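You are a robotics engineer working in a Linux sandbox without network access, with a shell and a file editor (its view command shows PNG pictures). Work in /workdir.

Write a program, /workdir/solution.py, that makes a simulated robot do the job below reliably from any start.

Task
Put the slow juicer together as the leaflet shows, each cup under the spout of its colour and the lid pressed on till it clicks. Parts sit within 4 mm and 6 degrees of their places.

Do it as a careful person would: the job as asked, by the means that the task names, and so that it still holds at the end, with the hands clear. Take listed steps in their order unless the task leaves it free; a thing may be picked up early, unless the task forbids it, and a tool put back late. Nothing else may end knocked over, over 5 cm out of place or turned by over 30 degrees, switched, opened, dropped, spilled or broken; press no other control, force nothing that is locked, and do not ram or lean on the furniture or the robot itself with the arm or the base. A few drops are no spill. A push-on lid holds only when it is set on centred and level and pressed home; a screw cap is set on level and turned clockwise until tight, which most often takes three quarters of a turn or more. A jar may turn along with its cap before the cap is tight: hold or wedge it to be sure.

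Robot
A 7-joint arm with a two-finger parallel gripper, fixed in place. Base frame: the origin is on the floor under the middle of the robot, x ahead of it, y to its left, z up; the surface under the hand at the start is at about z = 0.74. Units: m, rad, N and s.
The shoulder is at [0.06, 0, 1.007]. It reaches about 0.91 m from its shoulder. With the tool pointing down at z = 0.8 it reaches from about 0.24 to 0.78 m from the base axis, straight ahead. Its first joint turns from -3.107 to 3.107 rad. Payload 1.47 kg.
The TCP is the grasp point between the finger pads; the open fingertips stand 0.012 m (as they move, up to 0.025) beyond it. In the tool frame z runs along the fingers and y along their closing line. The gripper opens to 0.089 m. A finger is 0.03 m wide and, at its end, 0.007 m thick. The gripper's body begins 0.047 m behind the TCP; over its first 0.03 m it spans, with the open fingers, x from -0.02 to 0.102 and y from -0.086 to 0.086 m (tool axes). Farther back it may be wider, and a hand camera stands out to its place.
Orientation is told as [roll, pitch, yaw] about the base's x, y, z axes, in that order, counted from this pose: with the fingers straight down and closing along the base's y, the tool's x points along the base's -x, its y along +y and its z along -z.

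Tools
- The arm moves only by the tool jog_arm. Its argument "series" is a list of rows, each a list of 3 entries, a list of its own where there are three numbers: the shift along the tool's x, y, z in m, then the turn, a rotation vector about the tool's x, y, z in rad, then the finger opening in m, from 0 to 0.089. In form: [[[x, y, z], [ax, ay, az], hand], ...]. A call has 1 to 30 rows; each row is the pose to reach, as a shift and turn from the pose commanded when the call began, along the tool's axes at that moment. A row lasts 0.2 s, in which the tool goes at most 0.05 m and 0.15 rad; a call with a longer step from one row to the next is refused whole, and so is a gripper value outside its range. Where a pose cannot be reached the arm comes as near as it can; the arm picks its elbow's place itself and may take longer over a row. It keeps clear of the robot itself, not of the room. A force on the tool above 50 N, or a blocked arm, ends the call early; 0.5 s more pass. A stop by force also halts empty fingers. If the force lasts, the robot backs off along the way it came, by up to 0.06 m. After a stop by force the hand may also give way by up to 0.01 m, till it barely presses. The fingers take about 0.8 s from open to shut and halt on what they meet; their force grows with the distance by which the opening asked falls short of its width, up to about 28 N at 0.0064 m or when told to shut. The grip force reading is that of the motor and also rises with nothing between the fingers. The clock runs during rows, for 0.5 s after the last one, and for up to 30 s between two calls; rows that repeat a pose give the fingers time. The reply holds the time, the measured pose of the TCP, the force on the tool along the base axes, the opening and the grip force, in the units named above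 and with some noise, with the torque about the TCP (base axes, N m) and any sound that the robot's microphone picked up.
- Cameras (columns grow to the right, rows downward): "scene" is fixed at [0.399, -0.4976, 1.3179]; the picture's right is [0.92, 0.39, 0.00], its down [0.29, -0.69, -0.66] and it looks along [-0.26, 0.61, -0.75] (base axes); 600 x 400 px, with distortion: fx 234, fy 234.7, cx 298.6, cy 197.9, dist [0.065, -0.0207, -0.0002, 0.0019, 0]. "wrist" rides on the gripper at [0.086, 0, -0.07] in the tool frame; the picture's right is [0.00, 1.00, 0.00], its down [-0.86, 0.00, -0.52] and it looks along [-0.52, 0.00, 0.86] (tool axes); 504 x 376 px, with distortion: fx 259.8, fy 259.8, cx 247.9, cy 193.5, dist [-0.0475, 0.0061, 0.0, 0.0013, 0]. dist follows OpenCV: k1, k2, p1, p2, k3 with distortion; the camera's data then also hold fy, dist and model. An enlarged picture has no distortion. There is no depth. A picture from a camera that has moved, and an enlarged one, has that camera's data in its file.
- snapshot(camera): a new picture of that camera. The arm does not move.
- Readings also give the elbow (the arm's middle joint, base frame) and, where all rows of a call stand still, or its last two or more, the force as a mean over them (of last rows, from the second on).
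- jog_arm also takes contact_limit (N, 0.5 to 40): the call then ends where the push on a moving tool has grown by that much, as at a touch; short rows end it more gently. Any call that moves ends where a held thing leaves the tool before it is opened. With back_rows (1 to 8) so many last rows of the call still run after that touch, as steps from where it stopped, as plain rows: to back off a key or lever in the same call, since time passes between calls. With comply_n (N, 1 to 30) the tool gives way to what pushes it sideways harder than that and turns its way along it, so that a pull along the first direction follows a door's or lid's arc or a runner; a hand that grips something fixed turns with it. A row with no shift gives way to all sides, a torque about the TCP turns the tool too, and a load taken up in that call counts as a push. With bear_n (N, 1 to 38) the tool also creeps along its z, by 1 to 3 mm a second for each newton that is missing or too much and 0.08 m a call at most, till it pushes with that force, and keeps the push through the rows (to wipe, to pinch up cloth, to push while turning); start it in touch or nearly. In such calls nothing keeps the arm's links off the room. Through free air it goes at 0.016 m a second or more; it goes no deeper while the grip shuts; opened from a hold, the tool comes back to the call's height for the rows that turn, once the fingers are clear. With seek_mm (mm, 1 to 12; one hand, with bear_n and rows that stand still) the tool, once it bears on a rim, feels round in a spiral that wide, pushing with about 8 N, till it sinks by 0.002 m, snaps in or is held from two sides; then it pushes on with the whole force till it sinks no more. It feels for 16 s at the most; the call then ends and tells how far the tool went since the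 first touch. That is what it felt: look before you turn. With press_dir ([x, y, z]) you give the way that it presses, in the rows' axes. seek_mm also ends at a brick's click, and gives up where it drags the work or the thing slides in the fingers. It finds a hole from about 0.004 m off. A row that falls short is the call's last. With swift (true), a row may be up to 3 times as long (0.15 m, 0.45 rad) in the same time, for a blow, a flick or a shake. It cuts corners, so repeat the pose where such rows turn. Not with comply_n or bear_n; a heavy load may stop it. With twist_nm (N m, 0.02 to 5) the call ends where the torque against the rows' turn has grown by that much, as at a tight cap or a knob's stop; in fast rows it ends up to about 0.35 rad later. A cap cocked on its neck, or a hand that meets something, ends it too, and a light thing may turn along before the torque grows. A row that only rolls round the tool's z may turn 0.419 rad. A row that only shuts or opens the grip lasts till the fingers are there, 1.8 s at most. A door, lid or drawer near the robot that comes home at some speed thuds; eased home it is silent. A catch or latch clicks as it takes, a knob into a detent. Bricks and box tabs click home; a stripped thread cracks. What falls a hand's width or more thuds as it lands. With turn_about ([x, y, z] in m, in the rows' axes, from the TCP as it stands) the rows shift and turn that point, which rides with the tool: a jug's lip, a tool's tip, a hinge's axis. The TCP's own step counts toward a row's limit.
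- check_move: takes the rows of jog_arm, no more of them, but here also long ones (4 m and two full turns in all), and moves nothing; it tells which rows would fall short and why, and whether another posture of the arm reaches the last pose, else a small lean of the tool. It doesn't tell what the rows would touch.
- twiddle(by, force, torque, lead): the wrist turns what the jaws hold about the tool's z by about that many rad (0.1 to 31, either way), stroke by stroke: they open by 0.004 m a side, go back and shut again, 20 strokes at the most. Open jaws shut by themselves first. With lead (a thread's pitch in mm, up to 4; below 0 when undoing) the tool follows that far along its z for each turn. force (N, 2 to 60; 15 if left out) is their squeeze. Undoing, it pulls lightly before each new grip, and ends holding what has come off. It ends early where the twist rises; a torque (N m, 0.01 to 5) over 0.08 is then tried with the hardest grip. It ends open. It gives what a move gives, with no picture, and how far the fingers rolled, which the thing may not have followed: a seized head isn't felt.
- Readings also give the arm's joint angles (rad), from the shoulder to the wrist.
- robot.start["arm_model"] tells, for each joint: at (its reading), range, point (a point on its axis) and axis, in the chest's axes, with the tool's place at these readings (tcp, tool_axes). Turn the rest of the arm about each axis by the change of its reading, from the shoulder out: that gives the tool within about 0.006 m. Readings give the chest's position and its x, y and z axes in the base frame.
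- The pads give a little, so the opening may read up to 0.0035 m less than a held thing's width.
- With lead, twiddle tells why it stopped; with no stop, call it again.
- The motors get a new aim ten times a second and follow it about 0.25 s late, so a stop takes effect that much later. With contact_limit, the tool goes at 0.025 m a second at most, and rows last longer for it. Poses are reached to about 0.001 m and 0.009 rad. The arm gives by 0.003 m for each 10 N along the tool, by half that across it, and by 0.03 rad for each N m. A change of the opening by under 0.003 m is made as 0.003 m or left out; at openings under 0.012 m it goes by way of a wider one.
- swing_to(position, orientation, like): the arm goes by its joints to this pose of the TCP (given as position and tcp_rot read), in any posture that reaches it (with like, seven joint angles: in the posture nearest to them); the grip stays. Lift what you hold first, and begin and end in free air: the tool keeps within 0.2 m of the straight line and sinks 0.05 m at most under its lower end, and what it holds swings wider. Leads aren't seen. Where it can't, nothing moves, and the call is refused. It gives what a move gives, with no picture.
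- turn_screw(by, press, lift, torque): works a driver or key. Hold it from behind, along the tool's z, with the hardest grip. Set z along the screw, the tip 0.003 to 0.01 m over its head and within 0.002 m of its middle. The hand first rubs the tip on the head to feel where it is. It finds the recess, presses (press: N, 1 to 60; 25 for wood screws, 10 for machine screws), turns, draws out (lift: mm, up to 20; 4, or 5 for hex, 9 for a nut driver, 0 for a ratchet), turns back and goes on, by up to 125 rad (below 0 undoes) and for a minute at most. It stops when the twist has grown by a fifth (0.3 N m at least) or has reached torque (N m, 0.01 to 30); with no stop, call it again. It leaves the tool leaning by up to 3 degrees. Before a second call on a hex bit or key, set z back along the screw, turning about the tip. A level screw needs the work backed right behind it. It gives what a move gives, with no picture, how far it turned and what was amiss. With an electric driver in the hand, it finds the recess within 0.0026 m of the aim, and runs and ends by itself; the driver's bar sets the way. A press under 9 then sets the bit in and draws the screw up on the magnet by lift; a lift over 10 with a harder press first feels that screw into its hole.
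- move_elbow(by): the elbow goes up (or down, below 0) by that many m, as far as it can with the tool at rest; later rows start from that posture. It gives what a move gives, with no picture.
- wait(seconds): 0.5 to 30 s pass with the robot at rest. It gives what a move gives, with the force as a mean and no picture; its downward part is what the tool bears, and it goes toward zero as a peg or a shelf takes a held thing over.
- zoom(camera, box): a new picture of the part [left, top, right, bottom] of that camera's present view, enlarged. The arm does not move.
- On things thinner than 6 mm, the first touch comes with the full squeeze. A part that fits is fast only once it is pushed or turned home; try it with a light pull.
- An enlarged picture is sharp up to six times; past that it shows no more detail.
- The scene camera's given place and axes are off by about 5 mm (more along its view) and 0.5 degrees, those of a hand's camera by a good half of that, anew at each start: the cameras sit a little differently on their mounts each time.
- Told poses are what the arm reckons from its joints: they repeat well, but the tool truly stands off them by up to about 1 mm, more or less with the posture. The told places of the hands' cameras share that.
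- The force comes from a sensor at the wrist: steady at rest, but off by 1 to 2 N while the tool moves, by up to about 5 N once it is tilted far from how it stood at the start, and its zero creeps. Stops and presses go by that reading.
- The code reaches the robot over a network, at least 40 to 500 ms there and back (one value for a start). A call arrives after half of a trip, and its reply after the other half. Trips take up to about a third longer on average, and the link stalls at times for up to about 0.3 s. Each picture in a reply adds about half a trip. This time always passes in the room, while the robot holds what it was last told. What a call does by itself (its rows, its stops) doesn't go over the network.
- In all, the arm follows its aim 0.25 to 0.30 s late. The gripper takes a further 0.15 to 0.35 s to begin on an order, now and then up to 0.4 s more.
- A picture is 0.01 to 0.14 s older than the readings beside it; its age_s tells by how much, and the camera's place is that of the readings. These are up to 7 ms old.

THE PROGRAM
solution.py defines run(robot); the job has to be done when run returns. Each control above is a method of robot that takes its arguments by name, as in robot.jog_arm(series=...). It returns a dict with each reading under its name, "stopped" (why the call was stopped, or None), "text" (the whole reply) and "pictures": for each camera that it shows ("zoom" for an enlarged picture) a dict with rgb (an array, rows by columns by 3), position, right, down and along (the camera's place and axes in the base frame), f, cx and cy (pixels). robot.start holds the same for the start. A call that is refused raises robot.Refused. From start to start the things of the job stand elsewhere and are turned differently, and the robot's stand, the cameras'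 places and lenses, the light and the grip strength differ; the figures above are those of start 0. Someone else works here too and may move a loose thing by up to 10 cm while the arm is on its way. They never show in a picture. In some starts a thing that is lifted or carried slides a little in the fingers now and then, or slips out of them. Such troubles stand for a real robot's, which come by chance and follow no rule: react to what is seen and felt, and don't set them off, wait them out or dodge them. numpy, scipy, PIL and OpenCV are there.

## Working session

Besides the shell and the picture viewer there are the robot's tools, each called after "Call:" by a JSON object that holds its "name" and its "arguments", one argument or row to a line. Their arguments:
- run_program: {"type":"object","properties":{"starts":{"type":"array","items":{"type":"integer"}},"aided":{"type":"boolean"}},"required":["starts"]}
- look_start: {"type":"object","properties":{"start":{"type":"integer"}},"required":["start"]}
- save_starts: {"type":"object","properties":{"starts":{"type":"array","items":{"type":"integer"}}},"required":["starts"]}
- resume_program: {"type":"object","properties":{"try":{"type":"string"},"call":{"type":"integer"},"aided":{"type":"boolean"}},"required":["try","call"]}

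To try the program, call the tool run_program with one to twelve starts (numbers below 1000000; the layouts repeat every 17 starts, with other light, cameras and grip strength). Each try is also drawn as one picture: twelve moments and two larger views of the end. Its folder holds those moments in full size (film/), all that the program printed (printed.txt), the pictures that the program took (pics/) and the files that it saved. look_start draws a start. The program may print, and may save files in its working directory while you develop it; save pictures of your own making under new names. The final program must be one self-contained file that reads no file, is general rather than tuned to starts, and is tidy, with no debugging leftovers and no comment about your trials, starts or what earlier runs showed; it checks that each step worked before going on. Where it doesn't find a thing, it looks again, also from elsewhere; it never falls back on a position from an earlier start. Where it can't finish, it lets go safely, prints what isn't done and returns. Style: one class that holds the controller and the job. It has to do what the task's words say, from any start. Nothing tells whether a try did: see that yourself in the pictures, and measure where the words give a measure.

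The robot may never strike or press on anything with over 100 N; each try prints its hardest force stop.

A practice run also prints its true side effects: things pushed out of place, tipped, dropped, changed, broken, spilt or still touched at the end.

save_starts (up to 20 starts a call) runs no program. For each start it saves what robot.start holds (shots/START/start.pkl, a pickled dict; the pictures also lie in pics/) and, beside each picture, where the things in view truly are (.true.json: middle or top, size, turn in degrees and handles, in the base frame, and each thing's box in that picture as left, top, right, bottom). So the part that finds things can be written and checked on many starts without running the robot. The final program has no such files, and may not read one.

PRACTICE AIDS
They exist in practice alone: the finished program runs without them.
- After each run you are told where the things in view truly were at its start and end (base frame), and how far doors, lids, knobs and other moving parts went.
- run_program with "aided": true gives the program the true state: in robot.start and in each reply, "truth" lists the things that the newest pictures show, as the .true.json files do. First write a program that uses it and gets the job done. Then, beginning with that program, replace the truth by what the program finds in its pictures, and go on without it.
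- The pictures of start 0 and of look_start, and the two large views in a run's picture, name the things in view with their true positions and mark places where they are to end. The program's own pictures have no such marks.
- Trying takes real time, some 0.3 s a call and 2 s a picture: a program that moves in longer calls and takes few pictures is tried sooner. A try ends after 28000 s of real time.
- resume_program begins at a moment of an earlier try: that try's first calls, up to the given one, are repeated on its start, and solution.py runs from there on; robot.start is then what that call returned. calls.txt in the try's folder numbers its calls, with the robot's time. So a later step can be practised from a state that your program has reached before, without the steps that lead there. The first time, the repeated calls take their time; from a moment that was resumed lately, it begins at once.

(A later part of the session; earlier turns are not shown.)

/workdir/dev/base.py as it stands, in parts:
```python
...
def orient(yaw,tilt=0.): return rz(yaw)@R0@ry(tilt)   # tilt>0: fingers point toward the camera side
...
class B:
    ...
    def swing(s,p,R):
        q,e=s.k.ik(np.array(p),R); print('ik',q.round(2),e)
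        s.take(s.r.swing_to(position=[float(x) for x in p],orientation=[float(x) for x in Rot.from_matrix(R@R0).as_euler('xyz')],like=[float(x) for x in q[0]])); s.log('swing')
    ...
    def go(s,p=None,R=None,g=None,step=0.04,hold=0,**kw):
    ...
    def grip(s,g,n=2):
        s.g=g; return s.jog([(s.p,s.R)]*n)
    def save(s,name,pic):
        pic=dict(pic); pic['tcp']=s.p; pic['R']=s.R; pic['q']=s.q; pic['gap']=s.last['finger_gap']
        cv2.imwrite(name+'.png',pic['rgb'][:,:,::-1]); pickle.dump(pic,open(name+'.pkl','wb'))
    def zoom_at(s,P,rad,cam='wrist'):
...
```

View /workdir/dev/a.png

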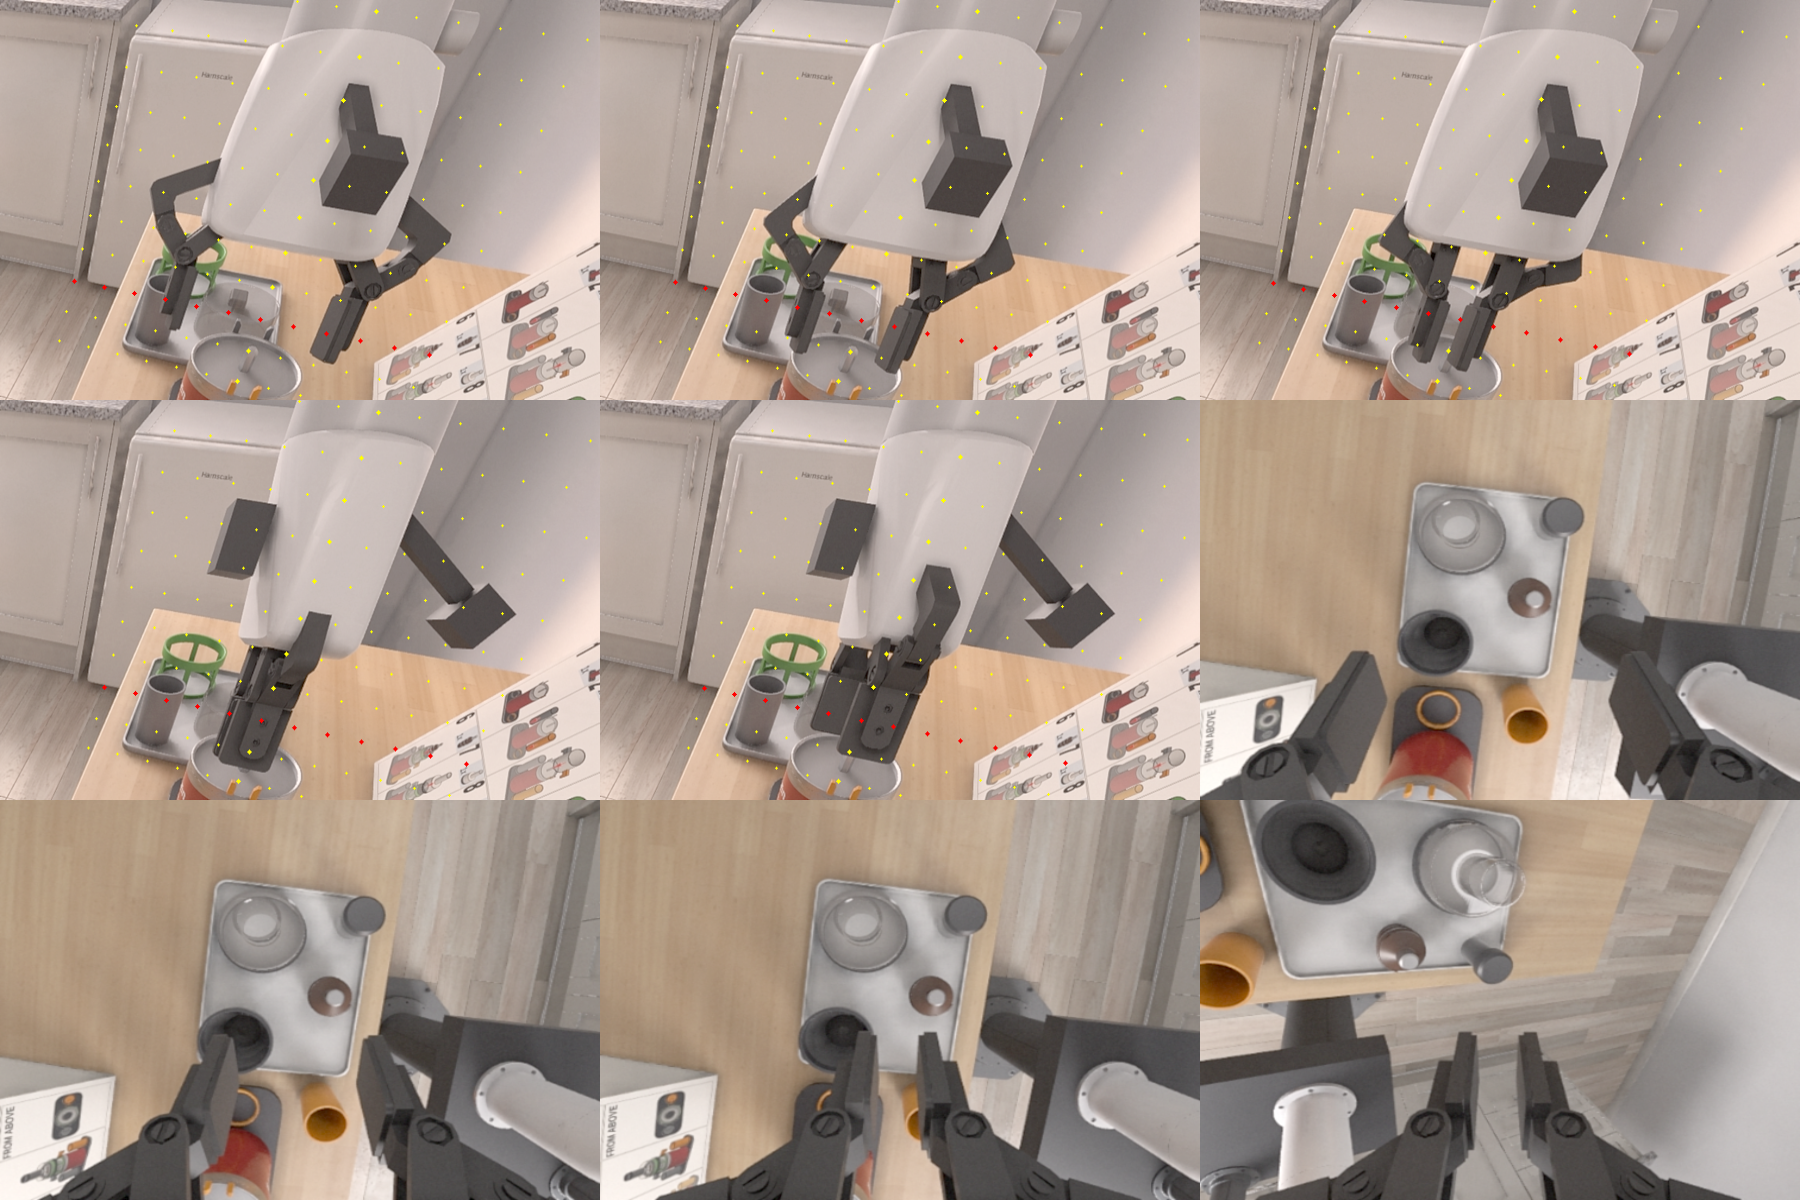

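```bash
cd /workdir && cat dev/base.py > solution.py; cat >> solution.py <<'E'
def tip(g): return 0.012+np.sqrt(0.055**2-(g/2-0.009)**2)-0.042
UP=np.array([0,0,1.])
def run(robot):
    b=B(robot)
    T={t['name']:t for t in robot.start['truth']}
    C=np.array([0.4982,0.1603,0.74]); by=-np.pi/2; u=np.array([np.cos(by),np.sin(by),0])
    b.swing([0.45,0.1,1.15],orient(np.pi))
    steps=[('juice cup',0.095,0,0.058,0.022,C+u*0.102+UP*0.012,np.pi/2,np.pi/2),
      ('pulp cup',0.095,0,0.058,0.022,C-u*0.102+UP*0.012,-np.pi/2,-np.pi/2),
      ('juicing bowl',0.058,0.0562,0.004,0.025,C+UP*0.136,-np.pi/2,-np.pi/2),
      ('wiper cage',0.068,0.051,0.004,0.012,C+UP*0.140,-np.pi/2+0.6,-np.pi/2),
      ('strainer basket',0.082,0.0447,0.005,0.012,C+UP*0.140,-np.pi/2,-np.pi/2),
      ('auger',0.091,0,0.022,0.018,C+UP*0.143,-np.pi/2,-np.pi/2),
      ('feed chute lid',0.125,0,0.051,0.03,C+UP*0.184,-np.pi/2,-np.pi/2),
      ('pusher',0.088,0,0.052,0.018,C+UP*0.243,-np.pi/2-0.5,-np.pi/2)]
    for n,h,wr,w,dep,goal,y0,y1 in steps:
        print('=====',n); k=n.replace(' ','_')
        foot=np.array(T[n]['centre'][:2]+[T[n]['foot_top_z'][0]])+[0.0002,0.0002,0]
        R=orient(y0); off=lambda R:-wr*R[:,1]+UP*(h-dep+tip(w))
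        og=min(0.089,w+0.024)
        b.go([*b.p[:2],max(b.p[2],1.05)],g=og)
        p=foot+off(R)
        b.go([*p[:2],b.p[2]],R)
        b.go(p+UP*0.06,R,hold=2); b.save(k+'_pre',b.zoom_at(foot+UP*h*0.6,0.08))
        b.go(p,R,step=0.02,hold=1)
        b.grip(0.0,2); b.save(k+'_grip',robot.snapshot(camera='wrist')['pictures']['wrist'])
        b.go(p+UP*0.03,R,step=0.02,hold=4); b.save(k+'_lift',b.zoom_at(foot+UP*(h*0.6+0.03),0.08)); print(b.truth.get(n))
        R1=orient(y1); p1=goal+off(R1)
        top={'juice cup':0.02,'pulp cup':0.02,'juicing bowl':0.166,'wiper cage':0.194,'strainer basket':0.208,'auger':0.222,'feed chute lid':0.235,'pusher':0.31}[n]+0.74
        zc=max(top+0.02,0.89)+off(R1)[2]
        b.go([*p[:2],zc],R); b.go([*p1[:2],zc],R1,hold=2)
        ph=np.array([*p1[:2],top+0.01+off(R1)[2]])
        b.go(ph,R1,hold=2); b.go(ph,R1,hold=3)
        b.save(k+'_hover',robot.snapshot(camera='wrist')['pictures']['wrist']); b.save(k+'_hovz',b.zoom_at(b.p-off(R1)+UP*h*0.5,0.08)); print(b.truth.get(n))
        b.go(p1-UP*0.01,R1,step=0.005,contact_limit=6)
        print('foot at',b.p-off(R1)-C)
        b.save(k+'_down',b.zoom_at(b.p-off(R1)+UP*h*0.5,0.08)); print(b.truth.get(n))
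        if 'lid' in n:
            for i in range(6):
                b.go(b.p-UP*0.002,b.R,step=0.001,hold=2); print('foot at',b.p-off(R1)-C)
                if abs(b.last['wrist_force'][2])>33: break
        b.grip(og,2)
        b.go(b.p+UP*0.07,b.R,step=0.02,hold=2)
        b.save(k+'_after',b.zoom_at(goal+UP*h*0.6,0.085)); print(b.truth.get(n))
        b.save(k+'_scene',b.zoom_at(goal+UP*h*0.3,0.1,'scene'))
E
```

```text
(no output)
```

Call:
{"name": "run_program", "arguments": {
  "starts": [0],
  "aided": true
}}

```text
start 0: the program ran to its end; ended at 242 s after 176 calls; force stops 0; side effects: none; picture: runs/008_start0/film.png
truly, at the start (base frame, m): juicer motor base middle [0.498, 0.16, 0.823], turned -90.0 degrees; juice cup middle [0.378, 0.033, 0.787], turned 112.0 degrees; pulp cup middle [0.379, 0.38, 0.792], turned -90.0 degrees; juicing bowl middle [0.496, 0.44, 0.774], turned -90.0 degrees; wiper cage middle [0.404, 0.566, 0.779], turned -90.0 degrees; strainer basket middle [0.505, -0.072, 0.786], turned -90.0 degrees; auger middle [0.391, -0.147, 0.79], turned -90.0 degrees; pusher middle [0.37, -0.261, 0.789], turned -24.0 degrees; feed chute lid middle [0.493, -0.232, 0.807], turned -90.0 degrees; grey drying tray middle [0.453, 0.48, 0.746], turned -90.0 degrees; slow juicer leaflet middle [0.797, 0.231, 0.873], turned -93.0 degrees
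truly, at the end (base frame, m): juicer motor base middle [0.498, 0.16, 0.823], turned -90.0 degrees; juice cup middle [0.499, 0.058, 0.799], turned 111.0 degrees; pulp cup middle [0.499, 0.262, 0.799], turned -90.0 degrees; juicing bowl middle [0.498, 0.16, 0.904], turned -90.0 degrees; wiper cage middle [0.498, 0.159, 0.913], turned -125.0 degrees; strainer basket middle [0.498, 0.161, 0.92], turned -90.0 degrees; auger middle [0.498, 0.161, 0.928], turned -90.0 degrees; pusher middle [0.498, 0.16, 1.027], turned 5.0 degrees; feed chute lid middle [0.498, 0.16, 0.987], turned -90.0 degrees; slow juicer leaflet middle [0.797, 0.231, 0.873], turned -93.0 degrees
 [-0.18, 0.0, -0.52, 2.45, 0.0, 0.69, -1.78]  ['mean force: [-0.21, -0.71, 0.2]']
jog t 223.7 [0.3701, -0.2611, 0.8674] [-0.003, 0.0, -2.073] F [-0.1, -0.8, -0.6] T [0.11, -0.03, 0.0] gap 0.0517 27.9 q [-0.18, -0.07, -0.52, 2.42, -0.05, 0.79, -1.73]  ['mean force: [-0.19, -0.68, -0.48]']
{'name': 'pusher', 'centre': [0.37, -0.261, 0.819], 'size': [0.052, 0.052, 0.088], 'yaw': -25.0, 'tilt': 0, 'foot_top_z': [0.775, 0.863]}
jog t 226.3 [0.3699, -0.2609, 1.1616] [0.0, -0.002, -2.073] F [0.2, -0.5, -1.0] T [0.06, 0.0, 0.0] gap 0.0517 27.6 q [-0.17, -0.22, -0.44, 1.69, -0.1, 1.66, -1.68]  
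jog t 229.8 [0.4974, 0.1607, 1.1637] [0.002, 0.0, -1.571] F [-0.3, -0.9, -0.4] T [0.12, -0.06, 0.0] gap 0.0517 27.5 q [0.23, 0.01, 0.12, 1.46, -0.0, 1.67, -1.22]  ['mean force: [-0.08, -0.41, -0.53]']
jog t 231.1 [0.4979, 0.1596, 1.1524] [0.002, 0.0, -1.573] F [-0.1, -0.8, -0.3] T [0.11, -0.02, 0.01] gap 0.0517 28.0 q [0.23, 0.0, 0.12, 1.5, -0.0, 1.63, -1.22]  ['mean force: [-0.11, -0.7, -0.47]']
jog t 232.7 [0.4987, 0.1609, 1.1525] [0.002, 0.0, -1.573] F [-0.1, -0.9, -0.3] T [0.12, -0.02, 0.01] gap 0.0517 27.3 q [0.23, 0.0, 0.12, 1.5, -0.0, 1.63, -1.22]  ['mean force: [-0.09, -0.74, -0.34]']
{'name': 'pusher', 'centre': [0.499, 0.161, 1.104], 'size': [0.052, 0.052, 0.088], 'yaw': 4.0, 'tilt': 0, 'foot_top_z': [1.06, 1.148]}
jog t 237.4 [0.4978, 0.1603, 1.0759] [0.0, 0.0, -1.564] F [-0.2, -0.6, 0.4] T [0.12, -0.02, 0.01] gap 0.0517 27.8 q [0.23, -0.04, 0.12, 1.78, 0.0, 1.41, -1.23] stopped in row 18: the force on the tool changed by as much as was asked; the commanded pose now lies on the row's line, as far along as the tool got ["stopped in row 18: the force on the tool changed by as much as was asked; the commanded pose now lies on the row's line, as far along as the tool got"]
foot at [-0.0004      0.          0.24359321]
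{'name': 'pusher', 'centre': [0.498, 0.16, 1.027], 'size': [0.052, 0.052, 0.088], 'yaw': 5.0, 'tilt': 0, 'foot_top_z': [0.983, 1.071]}
jog t 239.1 [0.4978, 0.1603, 1.0759] [0.0, 0.0, -1.564] F [-0.2, -0.7, 0.2] T [0.09, -0.03, 0.01] gap 0.0755 0.1 q [0.23, -0.04, 0.12, 1.78, 0.0, 1.41, -1.23]  ['mean force: [-0.13, -0.73, 0.21]']
jog t 241.0 [0.4975, 0.1599, 1.1458] [0.0, 0.0, -1.564] F [-0.1, -0.8, 0.2] T [0.11, -0.01, 0.0] gap 0.0755 0.0 q [0.23, -0.0, 0.12, 1.53, 0.0, 1.61, -1.23]  ['mean force: [-0.27, -0.86, 0.37]']
{'name': 'pusher', 'centre': [0.498, 0.16, 1.027], 'size': [0.052, 0.052, 0.088], 'yaw': 5.0, 'tilt': 0, 'foot_top_z': [0.983, 1.071]}
```

```bash
cd /workdir/runs/008_start0; sed -e 's/ q \[[^]]*\]//' -e "s/'size'[^]]*\], //" -e 's/stopped in row \([0-9]*\): the force on the tool changed.*/STOP \1/' -e 's/ T \[[^]]*\]//' printed.txt | cut -c1-210 | awk '/=====/{n=0} {n++; if(n==1||n>=6)print}' | grep -v "^ik" | sed -n 1,150p | awk 'NR>30' 
```

```text
{'name': 'pulp cup', 'centre': [0.499, 0.262, 0.799], 'yaw': -90.0, 'tilt': 0, 'foot_top_z': [0.752, 0.847]}
===== juicing bowl
jog t 68.8 [0.4409, 0.4399, 0.8028] [0.0, 0.002, -1.571] F [-0.5, -0.5, 0.7] gap 0.0051 27.1  ['mean force: [-0.36, -0.42, 0.15]']
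jog t 71.0 [0.44, 0.4404, 0.8327] [-0.002, -0.005, -1.571] F [-0.3, -0.4, -1.7] gap 0.0051 26.8  ['mean force: [-0.34, -0.46, -1.53]']
{'name': 'juicing bowl', 'centre': [0.495, 0.441, 0.803], 'yaw': -90.0, 'tilt': 0, 'foot_top_z': [0.774, 0.833]}
jog t 72.8 [0.4387, 0.4401, 0.984] [0.0, -0.002, -1.571] F [-0.1, -0.3, -1.3] gap 0.0051 26.8  
jog t 75.3 [0.4426, 0.1601, 0.9824] [0.002, -0.002, -1.571] F [-0.3, -0.3, -1.6] gap 0.0051 27.5  ['mean force: [-0.26, -0.92, -1.71]']
jog t 76.7 [0.4424, 0.1612, 0.9733] [0.002, -0.002, -1.571] F [-0.1, -0.5, -1.7] gap 0.0051 26.9  ['mean force: [-0.06, -0.36, -1.95]']
jog t 78.2 [0.4418, 0.1596, 0.9737] [0.004, 0.01, -1.571] F [-0.1, -0.4, -1.7] gap 0.0051 27.1  ['mean force: [-0.1, -0.4, -1.69]']
{'name': 'juicing bowl', 'centre': [0.497, 0.16, 0.93], 'yaw': -90.0, 'tilt': 1, 'foot_top_z': [0.901, 0.96]}
jog t 81.1 [0.4426, 0.16, 0.9469] [0.004, 0.009, -1.569] F [-0.9, -0.4, 1.5] gap 0.0051 27.0 STOP 8
foot at [ 0.0006     -0.0003      0.14934727]
{'name': 'juicing bowl', 'centre': [0.498, 0.16, 0.904], 'yaw': -90.0, 'tilt': 0, 'foot_top_z': [0.875, 0.933]}
jog t 83.0 [0.4422, 0.1598, 0.947] [-0.003, 0.005, -1.569] F [-0.2, -0.4, 0.0] gap 0.0279 0.1  ['mean force: [-0.3, -0.51, 0.13]']
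jog t 84.9 [0.4425, 0.1599, 1.0167] [-0.003, 0.005, -1.569] F [-0.1, -0.4, -0.2] gap 0.0279 0.0  ['mean force: [-0.17, -0.52, 0.07]']
{'name': 'juicing bowl', 'centre': [0.498, 0.16, 0.904], 'yaw': -90.0, 'tilt': 0, 'foot_top_z': [0.875, 0.933]}
===== wiper cage
jog t 94.7 [0.3625, 0.5369, 0.8251] [0.002, 0.004, -0.969] F [0.0, -0.6, 0.0] gap 0.0061 27.4  ['mean force: [-0.04, -0.66, 0.12]']
jog t 96.8 [0.3621, 0.5383, 0.8562] [0.0, -0.005, -0.969] F [-0.2, -0.7, -0.4] gap 0.0061 27.5  ['mean force: [-0.23, -0.64, -0.22]']
{'name': 'wiper cage', 'centre': [0.403, 0.566, 0.81], 'yaw': -90.0, 'tilt': 1, 'foot_top_z': [0.775, 0.844]}
jog t 98.9 [0.3622, 0.5375, 1.0344] [-0.005, 0.0, -0.977] F [0.0, -0.6, -0.3] gap 0.0061 26.9  
jog t 102.0 [0.4486, 0.1603, 1.0336] [0.003, 0.004, -1.571] F [0.0, -0.6, -0.3] gap 0.0061 26.9  ['mean force: [-0.04, -1.03, -0.29]']
jog t 103.3 [0.4474, 0.1602, 1.0241] [-0.005, 0.0, -1.571] F [0.0, -0.5, -0.3] gap 0.0061 27.5  ['mean force: [0.09, -0.54, -0.49]']
jog t 104.8 [0.4471, 0.1611, 1.0251] [0.003, 0.003, -1.571] F [-0.1, -0.6, -0.4] gap 0.0061 27.4  ['mean force: [-0.04, -0.6, -0.35]']
{'name': 'wiper cage', 'centre': [0.497, 0.161, 0.979], 'yaw': -125.0, 'tilt': 0, 'foot_top_z': [0.945, 1.013]}
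jog t 109.1 [0.4479, 0.1595, 0.959] [0.007, -0.002, -1.567] F [0.3, -0.4, 0.4] gap 0.0061 27.0 STOP 15
foot at [ 0.0007     -0.0008      0.13844727]
{'name': 'wiper cage', 'centre': [0.498, 0.16, 0.913], 'yaw': -125.0, 'tilt': 0, 'foot_top_z': [0.879, 0.947]}
jog t 110.8 [0.4479, 0.1595, 0.959] [0.0, -0.005, -1.569] F [0.0, -0.7, 0.0] gap 0.0279 0.0  ['mean force: [0.01, -0.62, 0.05]']
jog t 112.7 [0.4469, 0.1594, 1.0292] [0.0, -0.005, -1.569] F [0.0, -0.6, 0.1] gap 0.0279 0.2  ['mean force: [-0.09, -0.64, 0.16]']
{'name': 'wiper cage', 'centre': [0.498, 0.16, 0.913], 'yaw': -125.0, 'tilt': 0, 'foot_top_z': [0.879, 0.947]}
===== strainer basket
jog t 121.3 [0.461, -0.072, 0.84] [0.0, 0.002, -1.569] F [-0.1, -0.3, 0.3] gap 0.0068 27.8  ['mean force: [-0.01, -0.47, 0.19]']
jog t 123.4 [0.4604, -0.0715, 0.8696] [0.0, -0.007, -1.578] F [0.0, -0.8, -0.9] gap 0.0068 28.4  ['mean force: [-0.07, -0.54, -0.72]']
{'name': 'strainer basket', 'centre': [0.504, -0.072, 0.816], 'yaw': -91.0, 'tilt': 0, 'foot_top_z': [0.774, 0.857]}
jog t 125.3 [0.4596, -0.0725, 1.0621] [0.0, 0.005, -1.569] F [0.3, -0.5, -1.3] gap 0.0068 27.7  
jog t 127.7 [0.4536, 0.1607, 1.0622] [0.0, 0.002, -1.569] F [0.0, -0.6, -0.7] gap 0.0068 27.4  ['mean force: [0.0, -0.14, -0.75]']
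jog t 129.0 [0.4542, 0.1595, 1.0531] [0.002, -0.007, -1.569] F [0.1, -0.6, -0.8] gap 0.0068 28.4  ['mean force: [0.09, -0.63, -0.72]']
jog t 130.5 [0.4529, 0.1601, 1.0524] [-0.002, 0.0, -1.569] F [0.1, -0.6, -0.6] gap 0.0068 27.5  ['mean force: [0.09, -0.56, -0.71]']
{'name': 'strainer basket', 'centre': [0.496, 0.16, 0.998], 'yaw': -90.0, 'tilt': 0, 'foot_top_z': [0.957, 1.04]}
jog t 135.3 [0.454, 0.161, 0.9741] [-0.002, 0.002, -1.569] F [-0.4, -1.1, 0.8] gap 0.0068 28.0 STOP 18
foot at [0.0005     0.0007     0.13948544]
{'name': 'strainer basket', 'centre': [0.498, 0.161, 0.92], 'yaw': -90.0, 'tilt': 0, 'foot_top_z': [0.879, 0.961]}
jog t 137.1 [0.454, 0.161, 0.9741] [-0.002, 0.0, -1.569] F [0.2, -0.6, 0.1] gap 0.0292 0.0  ['mean force: [0.05, -0.67, 0.19]']
jog t 139.0 [0.4531, 0.1611, 1.0441] [0.0, 0.0, -1.569] F [0.0, -0.7, -0.1] gap 0.0292 0.1  ['mean force: [-0.05, -0.73, 0.1]']
{'name': 'strainer basket', 'centre': [0.498, 0.161, 0.92], 'yaw': -90.0, 'tilt': 0, 'foot_top_z': [0.879, 0.961]}
===== auger
jog t 149.7 [0.3916, -0.1468, 0.8431] [0.001, 0.002, -1.569] F [-0.4, -0.6, 0.3] gap 0.0221 27.9  ['mean force: [-0.2, -0.73, 0.21]']
jog t 151.8 [0.3909, -0.1464, 0.8727] [-0.004, -0.002, -1.571] F [0.1, -0.9, -1.3] gap 0.0221 28.3  ['mean force: [-0.02, -0.68, -1.3]']
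{'name': 'auger', 'centre': [0.391, -0.147, 0.82], 'yaw': -90.0, 'tilt': 0, 'foot_top_z': [0.774, 0.866]}
jog t 154.7 [0.3907, -0.1469, 1.0801] [0.002, -0.003, -1.571] F [0.0, -0.3, -1.1] gap 0.0221 28.3  
jog t 157.6 [0.4972, 0.1606, 1.0803] [0.002, 0.005, -1.569] F [-0.1, -0.8, -1.5] gap 0.0221 28.1  ['mean force: [0.36, -0.41, -1.18]']
jog t 158.9 [0.4976, 0.1597, 1.0699] [0.001, -0.004, -1.569] F [0.0, -0.8, -1.3] gap 0.0221 27.9  ['mean force: [0.03, -0.79, -1.38]']
jog t 160.4 [0.4988, 0.16, 1.0698] [0.001, -0.004, -1.569] F [-0.1, -0.8, -1.3] gap 0.0221 27.3  ['mean force: [0.0, -0.82, -1.25]']
{'name': 'auger', 'centre': [0.499, 0.16, 1.018], 'yaw': -90.0, 'tilt': 0, 'foot_top_z': [0.972, 1.064]}
jog t 165.6 [0.4984, 0.1608, 0.9807] [0.0, 0.005, -1.569] F [-0.2, -0.9, 0.2] gap 0.0221 27.9 STOP 20
foot at [0.0002     0.0005     0.14273638]
{'name': 'auger', 'centre': [0.498, 0.161, 0.929], 'yaw': -90.0, 'tilt': 0, 'foot_top_z': [0.883, 0.974]}
jog t 167.5 [0.4985, 0.1609, 0.9808] [-0.002, 0.005, -1.569] F [0.0, -0.7, 0.0] gap 0.0459 0.0  ['mean force: [-0.06, -0.83, 0.13]']
jog t 169.4 [0.4979, 0.1611, 1.0508] [-0.002, 0.005, -1.569] F [-0.2, -0.8, 0.0] gap 0.0459 0.1  ['mean force: [-0.12, -0.83, 0.12]']
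{'name': 'auger', 'centre': [0.498, 0.161, 0.928], 'yaw': -90.0, 'tilt': 0, 'foot_top_z': [0.883, 0.974]}
===== feed chute lid
jog t 180.0 [0.4936, -0.2316, 0.8628] [-0.001, -0.002, -1.566] F [-0.7, -0.4, 1.4] gap 0.0507 27.4  ['mean force: [0.02, -0.84, 0.13]']
jog t 182.1 [0.4939, -0.2319, 0.892] [-0.002, 0.0, -1.574] F [0.1, -0.9, -1.3] gap 0.0507 27.5  ['mean force: [-0.08, -0.81, -1.25]']
{'name': 'feed chute lid', 'centre': [0.494, -0.232, 0.837], 'yaw': -90.0, 'tilt': 0, 'foot_top_z': [0.774, 0.899]}
jog t 184.2 [0.4929, -0.2326, 1.1124] [-0.004, 0.0, -1.574] F [0.5, -1.2, -1.1] gap 0.0507 27.6  
jog t 187.3 [0.4966, 0.1603, 1.1145] [0.005, 0.004, -1.569] F [0.0, -0.7, -1.3] gap 0.0507 27.5  ['mean force: [0.06, -0.15, -1.17]']
jog t 188.6 [0.4984, 0.1599, 1.1019] [-0.004, 0.0, -1.569] F [0.0, -0.7, -1.1] gap 0.0507 27.8  ['mean force: [-0.01, -0.79, -1.1]']
jog t 190.1 [0.498, 0.1608, 1.1025] [0.005, 0.003, -1.569] F [-0.1, -0.7, -1.4] gap 0.0507 28.2  ['mean force: [0.04, -0.65, -1.32]']
{'name': 'feed chute lid', 'centre': [0.498, 0.161, 1.047], 'yaw': -90.0, 'tilt': 0, 'foot_top_z': [0.984, 1.11]}
jog t 194.2 [0.4984, 0.1603, 1.0419] [0.0, -0.007, -1.569] F [-0.5, -0.8, 0.6] gap 0.0507 27.5 STOP 15
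foot at [0.0002     0.         0.18443334]
{'name': 'feed chute lid', 'centre': [0.498, 0.16, 0.987], 'yaw': -90.0, 'tilt': 0, 'foot_top_z': [0.924, 1.049]}
jog t 196.2 [0.4985, 0.1603, 1.0419] [0.0, -0.007, -1.569] F [-0.6, -1.0, 3.7] gap 0.0507 27.9  ['mean force: [-0.74, -0.97, 3.53]']
foot at [0.0003     0.         0.18443334]
jog t 197.9 [0.4986, 0.1604, 1.0419] [0.0, -0.007, -1.569] F [-1.3, -1.2, 5.2] gap 0.0507 27.5  ['mean force: [-1.4, -1.22, 5.31]']
foot at [4.00000000e-04 1.00000000e-04 1.84433344e-01]
jog t 199.6 [0.4986, 0.1603, 1.0419] [0.0, -0.007, -1.568] F [-2.2, -0.5, 8.2] gap 0.0507 27.8  ['mean force: [-2.27, -0.41, 8.23]']
foot at [0.0004     0.         0.18443334]
jog t 201.3 [0.4986, 0.1605, 1.0418] [0.002, -0.007, -1.569] F [-2.7, -1.6, 11.1] gap 0.0507 27.4  ['mean force: [-2.67, -1.61, 11.24]']
foot at [0.0004     0.0002     0.18433334]
jog t 203.0 [0.4985, 0.1604, 1.0417] [0.005, -0.005, -1.569] F [-1.7, -1.1, 13.6] gap 0.0507 27.6  ['mean force: [-1.88, -1.24, 13.59]']
foot at [3.00000000e-04 1.00000000e-04 1.84233344e-01]
jog t 204.7 [0.4985, 0.1605, 1.0416] [0.007, -0.005, -1.569] F [-2.7, -1.6, 16.3] gap 0.0507 27.5  ['mean force: [-2.84, -1.55, 16.42]']
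foot at [0.0003     0.0002     0.18413334]
jog t 207.2 [0.4984, 0.1604, 1.0417] [0.007, -0.005, -1.569] F [-0.2, -0.9, 0.1] gap 0.0751 0.1  ['mean force: [-0.17, -0.87, 0.14]']
jog t 209.1 [0.4989, 0.1597, 1.1] [0.0, -0.009, -1.569] F [-0.2, -0.8, 0.0] gap 0.0751 0.0  ['mean force: [-0.23, -0.95, 0.17]']
{'name': 'feed chute lid', 'centre': [0.498, 0.16, 0.987], 'yaw': -90.0, 'tilt': 0, 'foot_top_z': [0.924, 1.049]}
===== pusher
jog t 220.8 [0.3702, -0.2607, 0.8374] [-0.002, 0.0, -2.065] F [-0.3, -0.7, 0.1] gap 0.0517 27.5  ['mean force: [-0.21, -0.71, 0.2]']
jog t 223.7 [0.3701, -0.2611, 0.8674] [-0.003, 0.0, -2.073] F [-0.1, -0.8, -0.6] gap 0.0517 27.9  ['mean force: [-0.19, -0.68, -0.48]']
{'name': 'pusher', 'centre': [0.37, -0.261, 0.819], 'yaw': -25.0, 'tilt': 0, 'foot_top_z': [0.775, 0.863]}
jog t 226.3 [0.3699, -0.2609, 1.1616] [0.0, -0.002, -2.073] F [0.2, -0.5, -1.0] gap 0.0517 27.6  
jog t 229.8 [0.4974, 0.1607, 1.1637] [0.002, 0.0, -1.571] F [-0.3, -0.9, -0.4] gap 0.0517 27.5  ['mean force: [-0.08, -0.41, -0.53]']
jog t 231.1 [0.4979, 0.1596, 1.1524] [0.002, 0.0, -1.573] F [-0.1, -0.8, -0.3] gap 0.0517 28.0  ['mean force: [-0.11, -0.7, -0.47]']
jog t 232.7 [0.4987, 0.1609, 1.1525] [0.002, 0.0, -1.573] F [-0.1, -0.9, -0.3] gap 0.0517 27.3  ['mean force: [-0.09, -0.74, -0.34]']
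{'name': 'pusher', 'centre': [0.499, 0.161, 1.104], 'yaw': 4.0, 'tilt': 0, 'foot_top_z': [1.06, 1.148]}
jog t 237.4 [0.4978, 0.1603, 1.0759] [0.0, 0.0, -1.564] F [-0.2, -0.6, 0.4] gap 0.0517 27.8 STOP 18
foot at [-0.0004      0.          0.24359321]
{'name': 'pusher', 'centre': [0.498, 0.16, 1.027], 'yaw': 5.0, 'tilt': 0, 'foot_top_z': [0.983, 1.071]}
jog t 239.1 [0.4978, 0.1603, 1.0759] [0.0, 0.0, -1.564] F [-0.2, -0.7, 0.2] gap 0.0755 0.1  ['mean force: [-0.13, -0.73, 0.21]']
jog t 241.0 [0.4975, 0.1599, 1.1458] [0.0, 0.0, -1.564] F [-0.1, -0.8, 0.2] gap 0.0755 0.0  ['mean force: [-0.27, -0.86, 0.37]']
{'name': 'pusher', 'centre': [0.498, 0.16, 1.027], 'yaw': 5.0, 'tilt': 0, 'foot_top_z': [0.983, 1.071]}
```

View /workdir/runs/008_start0/film.png

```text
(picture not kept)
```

```bash
cd /workdir/runs/008_start0 && sed -e 's/ q \[[^]]*\]//' -e "s/'size'[^]]*\], //" -e 's/stopped in row \([0-9]*\): the force on the tool changed.*/STOP \1/' -e 's/ T \[[^]]*\]//' printed.txt | cut -c1-170 | sed -n 6,42p | grep -v "^jog.*gap 0.08"; grep -n -E "19[0-9]\.|20[0-9]\." calls.txt; python3 -c "
import cv2,numpy as np,glob
ns=['juice_cup','pulp_cup','juicing_bowl','wiper_cage','strainer_basket','auger','feed_chute_lid','pusher']
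ims=[cv2.resize(cv2.imread(n+'_hover.png'),(504,376)) for n in ns]+[cv2.resize(cv2.imread('juicing_bowl_grip.png'),(504,376))]
cv2.imwrite('/workdir/dev/a.png',np.vstack([np.hstack(ims[i:i+3]) for i in (0,3,6)]))
ims=[cv2.resize(cv2.imread(n+'_after.png'),(504,376)) for n in ns]+[cv2.resize(cv2.imread('pusher_scene.png'),(504,376))]
cv2.imwrite('/workdir/dev/b.png',np.vstack([np.hstack(ims[i:i+3]) for i in (0,3,6)]))
"
```

```text
jog t 15.1 [0.3789, 0.0335, 0.8343] [0.0, 0.0, 1.573] F [0.0, -0.3, 0.1] gap 0.0575 27.7  ['mean force: [-0.06, -0.26, 0.09]']
jog t 17.2 [0.378, 0.0335, 0.8646] [-0.002, 0.0, 1.564] F [0.0, -0.2, -0.6] gap 0.0575 28.2  ['mean force: [-0.07, -0.21, -0.48]']
{'name': 'juice cup', 'centre': [0.378, 0.033, 0.812], 'yaw': 111.0, 'tilt': 0, 'foot_top_z': [0.764, 0.859]}
jog t 18.7 [0.3783, 0.0323, 0.9841] [0.0, 0.002, 1.573] F [0.1, 0.0, -0.4] gap 0.0575 28.1  
jog t 20.6 [0.4986, 0.0593, 0.9838] [0.0, 0.0, 1.573] F [-0.1, -0.2, -0.4] gap 0.0575 28.0  ['mean force: [0.38, -0.06, -0.53]']
jog t 22.3 [0.4978, 0.058, 0.8644] [0.0, 0.0, 1.573] F [0.1, -0.2, -0.5] gap 0.0575 28.4  ['mean force: [0.33, -0.18, -0.86]']
jog t 23.8 [0.4987, 0.0586, 0.8639] [0.0, 0.0, 1.573] F [0.0, -0.3, -0.5] gap 0.0575 27.9  ['mean force: [0.06, -0.28, -0.53]']
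{'name': 'juice cup', 'centre': [0.499, 0.059, 0.811], 'yaw': 112.0, 'tilt': 0, 'foot_top_z': [0.764, 0.859]}
jog t 26.0 [0.4988, 0.0581, 0.8524] [-0.002, 0.0, 1.564] F [-0.3, -0.1, 0.4] gap 0.0575 28.1 STOP 5
foot at [ 0.0006     -0.1022      0.01816525]
{'name': 'juice cup', 'centre': [0.499, 0.058, 0.8], 'yaw': 111.0, 'tilt': 0, 'foot_top_z': [0.752, 0.847]}
{'name': 'juice cup', 'centre': [0.499, 0.058, 0.799], 'yaw': 111.0, 'tilt': 0, 'foot_top_z': [0.752, 0.847]}
===== pulp cup
jog t 44.5 [0.3791, 0.3804, 0.839] [-0.007, -0.002, -1.571] F [-0.2, -0.3, 0.3] gap 0.0575 28.4  ['mean force: [-0.07, -0.18, 0.25]']
jog t 46.6 [0.3788, 0.3808, 0.8688] [0.002, 0.002, -1.571] F [-0.2, -0.2, -0.6] gap 0.0575 28.0  ['mean force: [-0.24, -0.3, -0.4]']
{'name': 'pulp cup', 'centre': [0.379, 0.381, 0.822], 'yaw': -90.0, 'tilt': 0, 'foot_top_z': [0.775, 0.87]}
jog t 48.1 [0.3793, 0.3789, 0.9855] [0.002, 0.002, -1.571] F [-0.5, -0.1, -0.6] gap 0.0575 27.4  
jog t 50.2 [0.498, 0.2633, 0.9836] [0.002, 0.002, -1.571] F [-0.3, -0.3, -0.5] gap 0.0575 27.2  ['mean force: [0.05, -0.58, -0.42]']
jog t 52.0 [0.4978, 0.2617, 0.8637] [-0.002, 0.0, -1.571] F [-0.2, -0.4, -0.6] gap 0.0575 27.8  ['mean force: [-0.03, -0.4, -1.08]']
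jog t 53.5 [0.4989, 0.2622, 0.8648] [-0.002, 0.0, -1.571] F [-0.2, -0.4, -0.4] gap 0.0575 27.8  ['mean force: [-0.13, -0.38, -0.44]']
{'name': 'pulp cup', 'centre': [0.499, 0.262, 0.818], 'yaw': -90.0, 'tilt': 0, 'foot_top_z': [0.771, 0.866]}
jog t 55.8 [0.4986, 0.2626, 0.846] [-0.002, 0.0, -1.571] F [-0.1, -0.5, 0.3] gap 0.0575 27.8 STOP 6
foot at [0.0004     0.1023     0.01176525]
{'name': 'pulp cup', 'centre': [0.498, 0.262, 0.8], 'yaw': -90.0, 'tilt': 0, 'foot_top_z': [0.752, 0.847]}
{'name': 'pulp cup', 'centre': [0.499, 0.262, 0.799], 'yaw': -90.0, 'tilt': 0, 'foot_top_z': [0.752, 0.847]}
===== juicing bowl
141:141 190.1 s jog_arm
142:142 190.2 s snapshot
143:143 190.4 s zoom
144:144 194.2 s jog_arm
145:145 194.4 s zoom
146:146 196.2 s jog_arm
147:147 197.9 s jog_arm
148:148 199.6 s jog_arm
149:149 201.3 s jog_arm
150:150 203.0 s jog_arm
151:151 204.7 s jog_arm
152:152 207.2 s jog_arm
153:153 209.1 s jog_arm
154:154 209.4 s zoom
155:155 209.6 s zoom
```

View /workdir/dev/a.png

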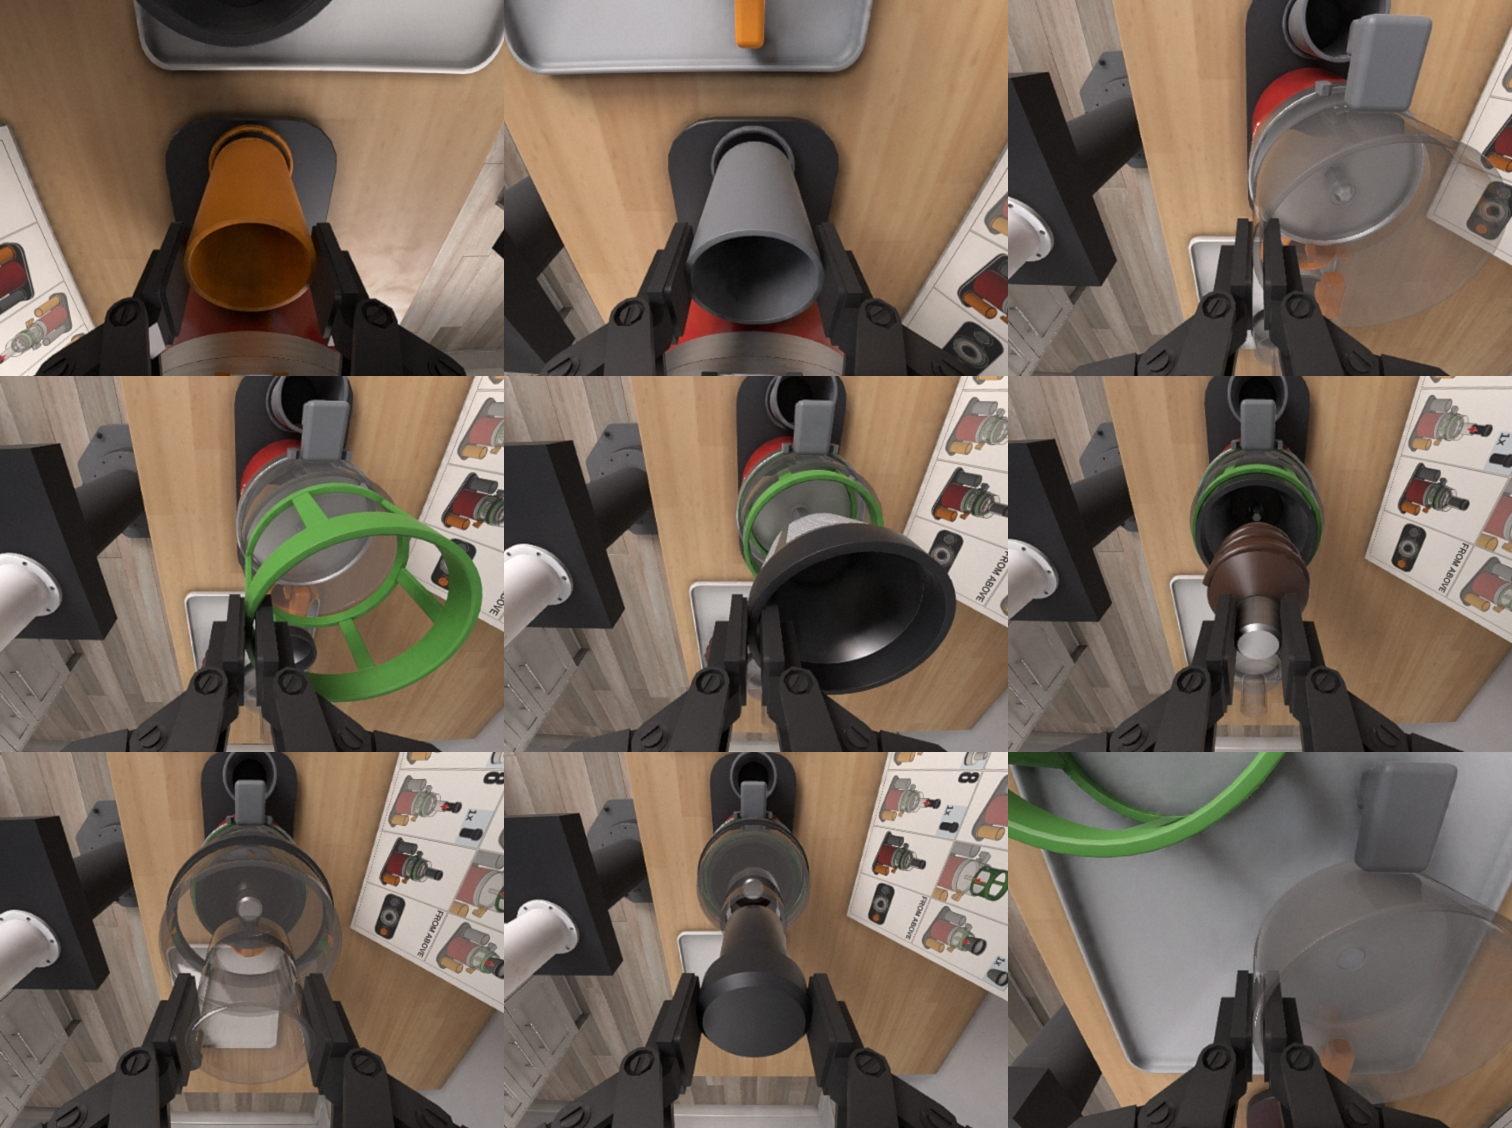

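View /workdir/dev/b.png

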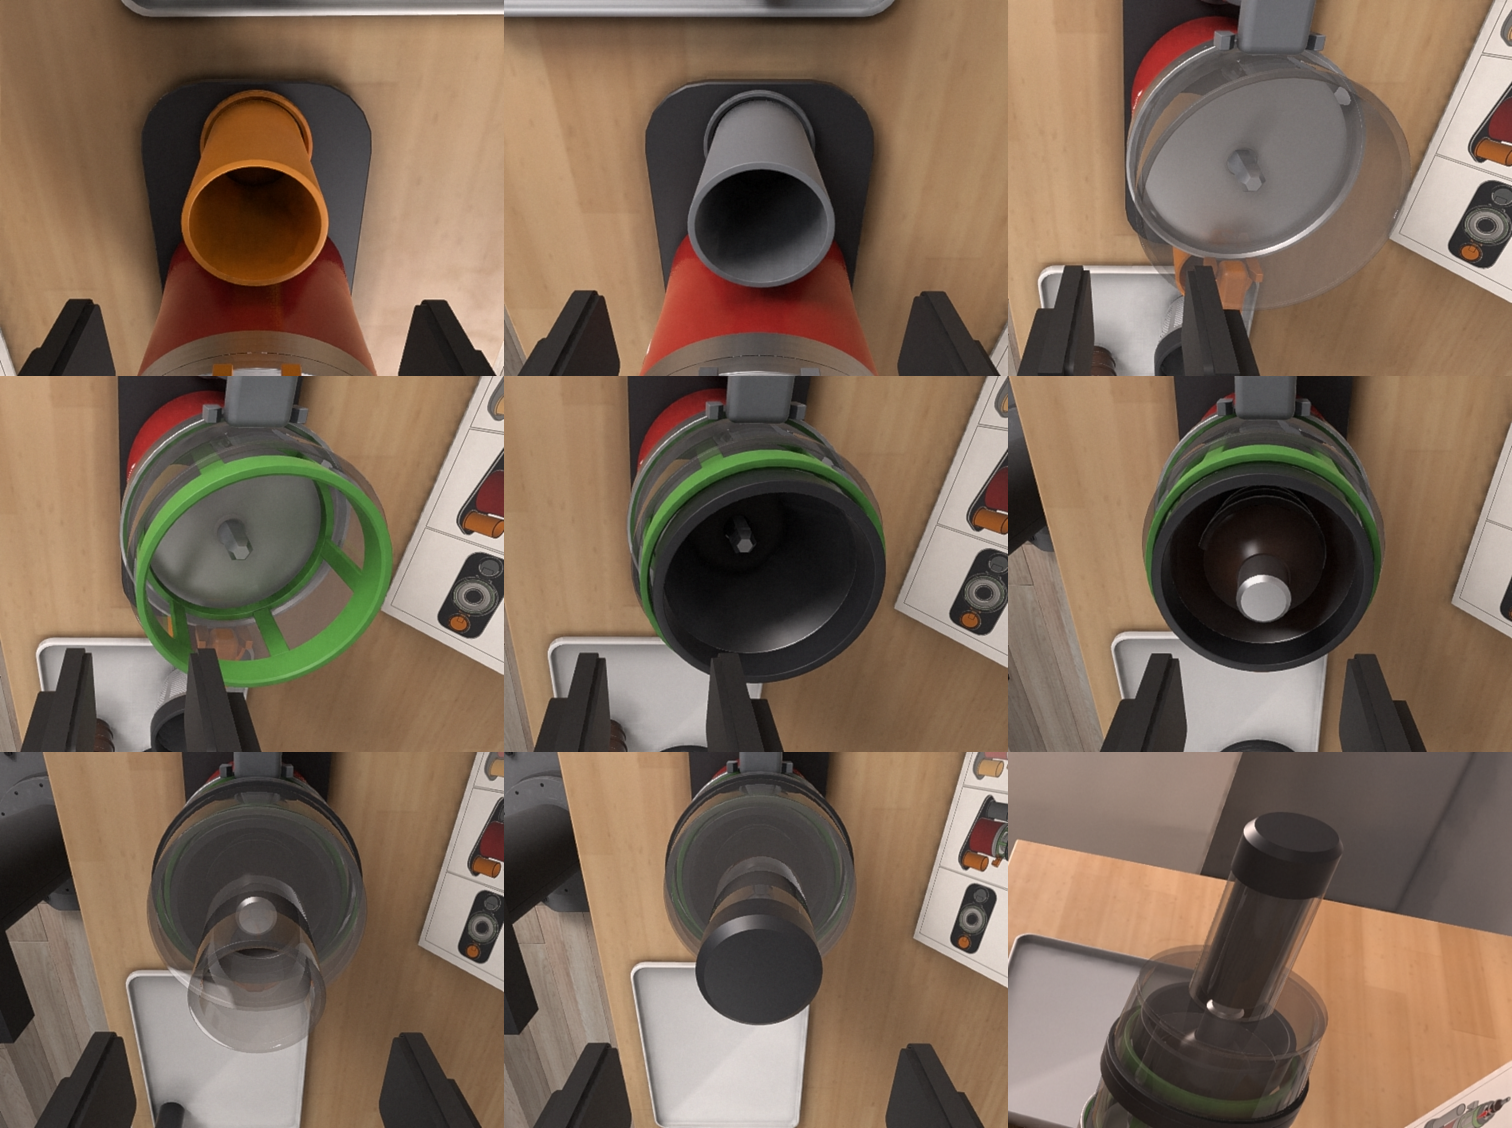

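```bash
cd /workdir && cat dev/base.py > solution.py; cat >> solution.py <<'E'
UP=np.array([0,0,1.])
def run(robot):
    print(robot.start.keys())
    b=B(robot); b.g=0
    for i in range(9):
        r=b.go(b.p-UP*0.002,b.R,step=0.001,hold=2); print({k:v for k,v in r.items() if k not in('text','truth','pictures')} if 'click' in r['text'] else '')
        if abs(b.last['wrist_force'][2])>38: break
    b.zoom_at(b.p+[0,0,-0.05],0.08); print(b.truth['feed chute lid'])
    b.grip(0.075)
    b.go(b.p+UP*0.05)
    b.zoom_at(b.p+[0,0,-0.1],0.08); print(b.truth['feed chute lid'])
E
```

```text
(no output)
```

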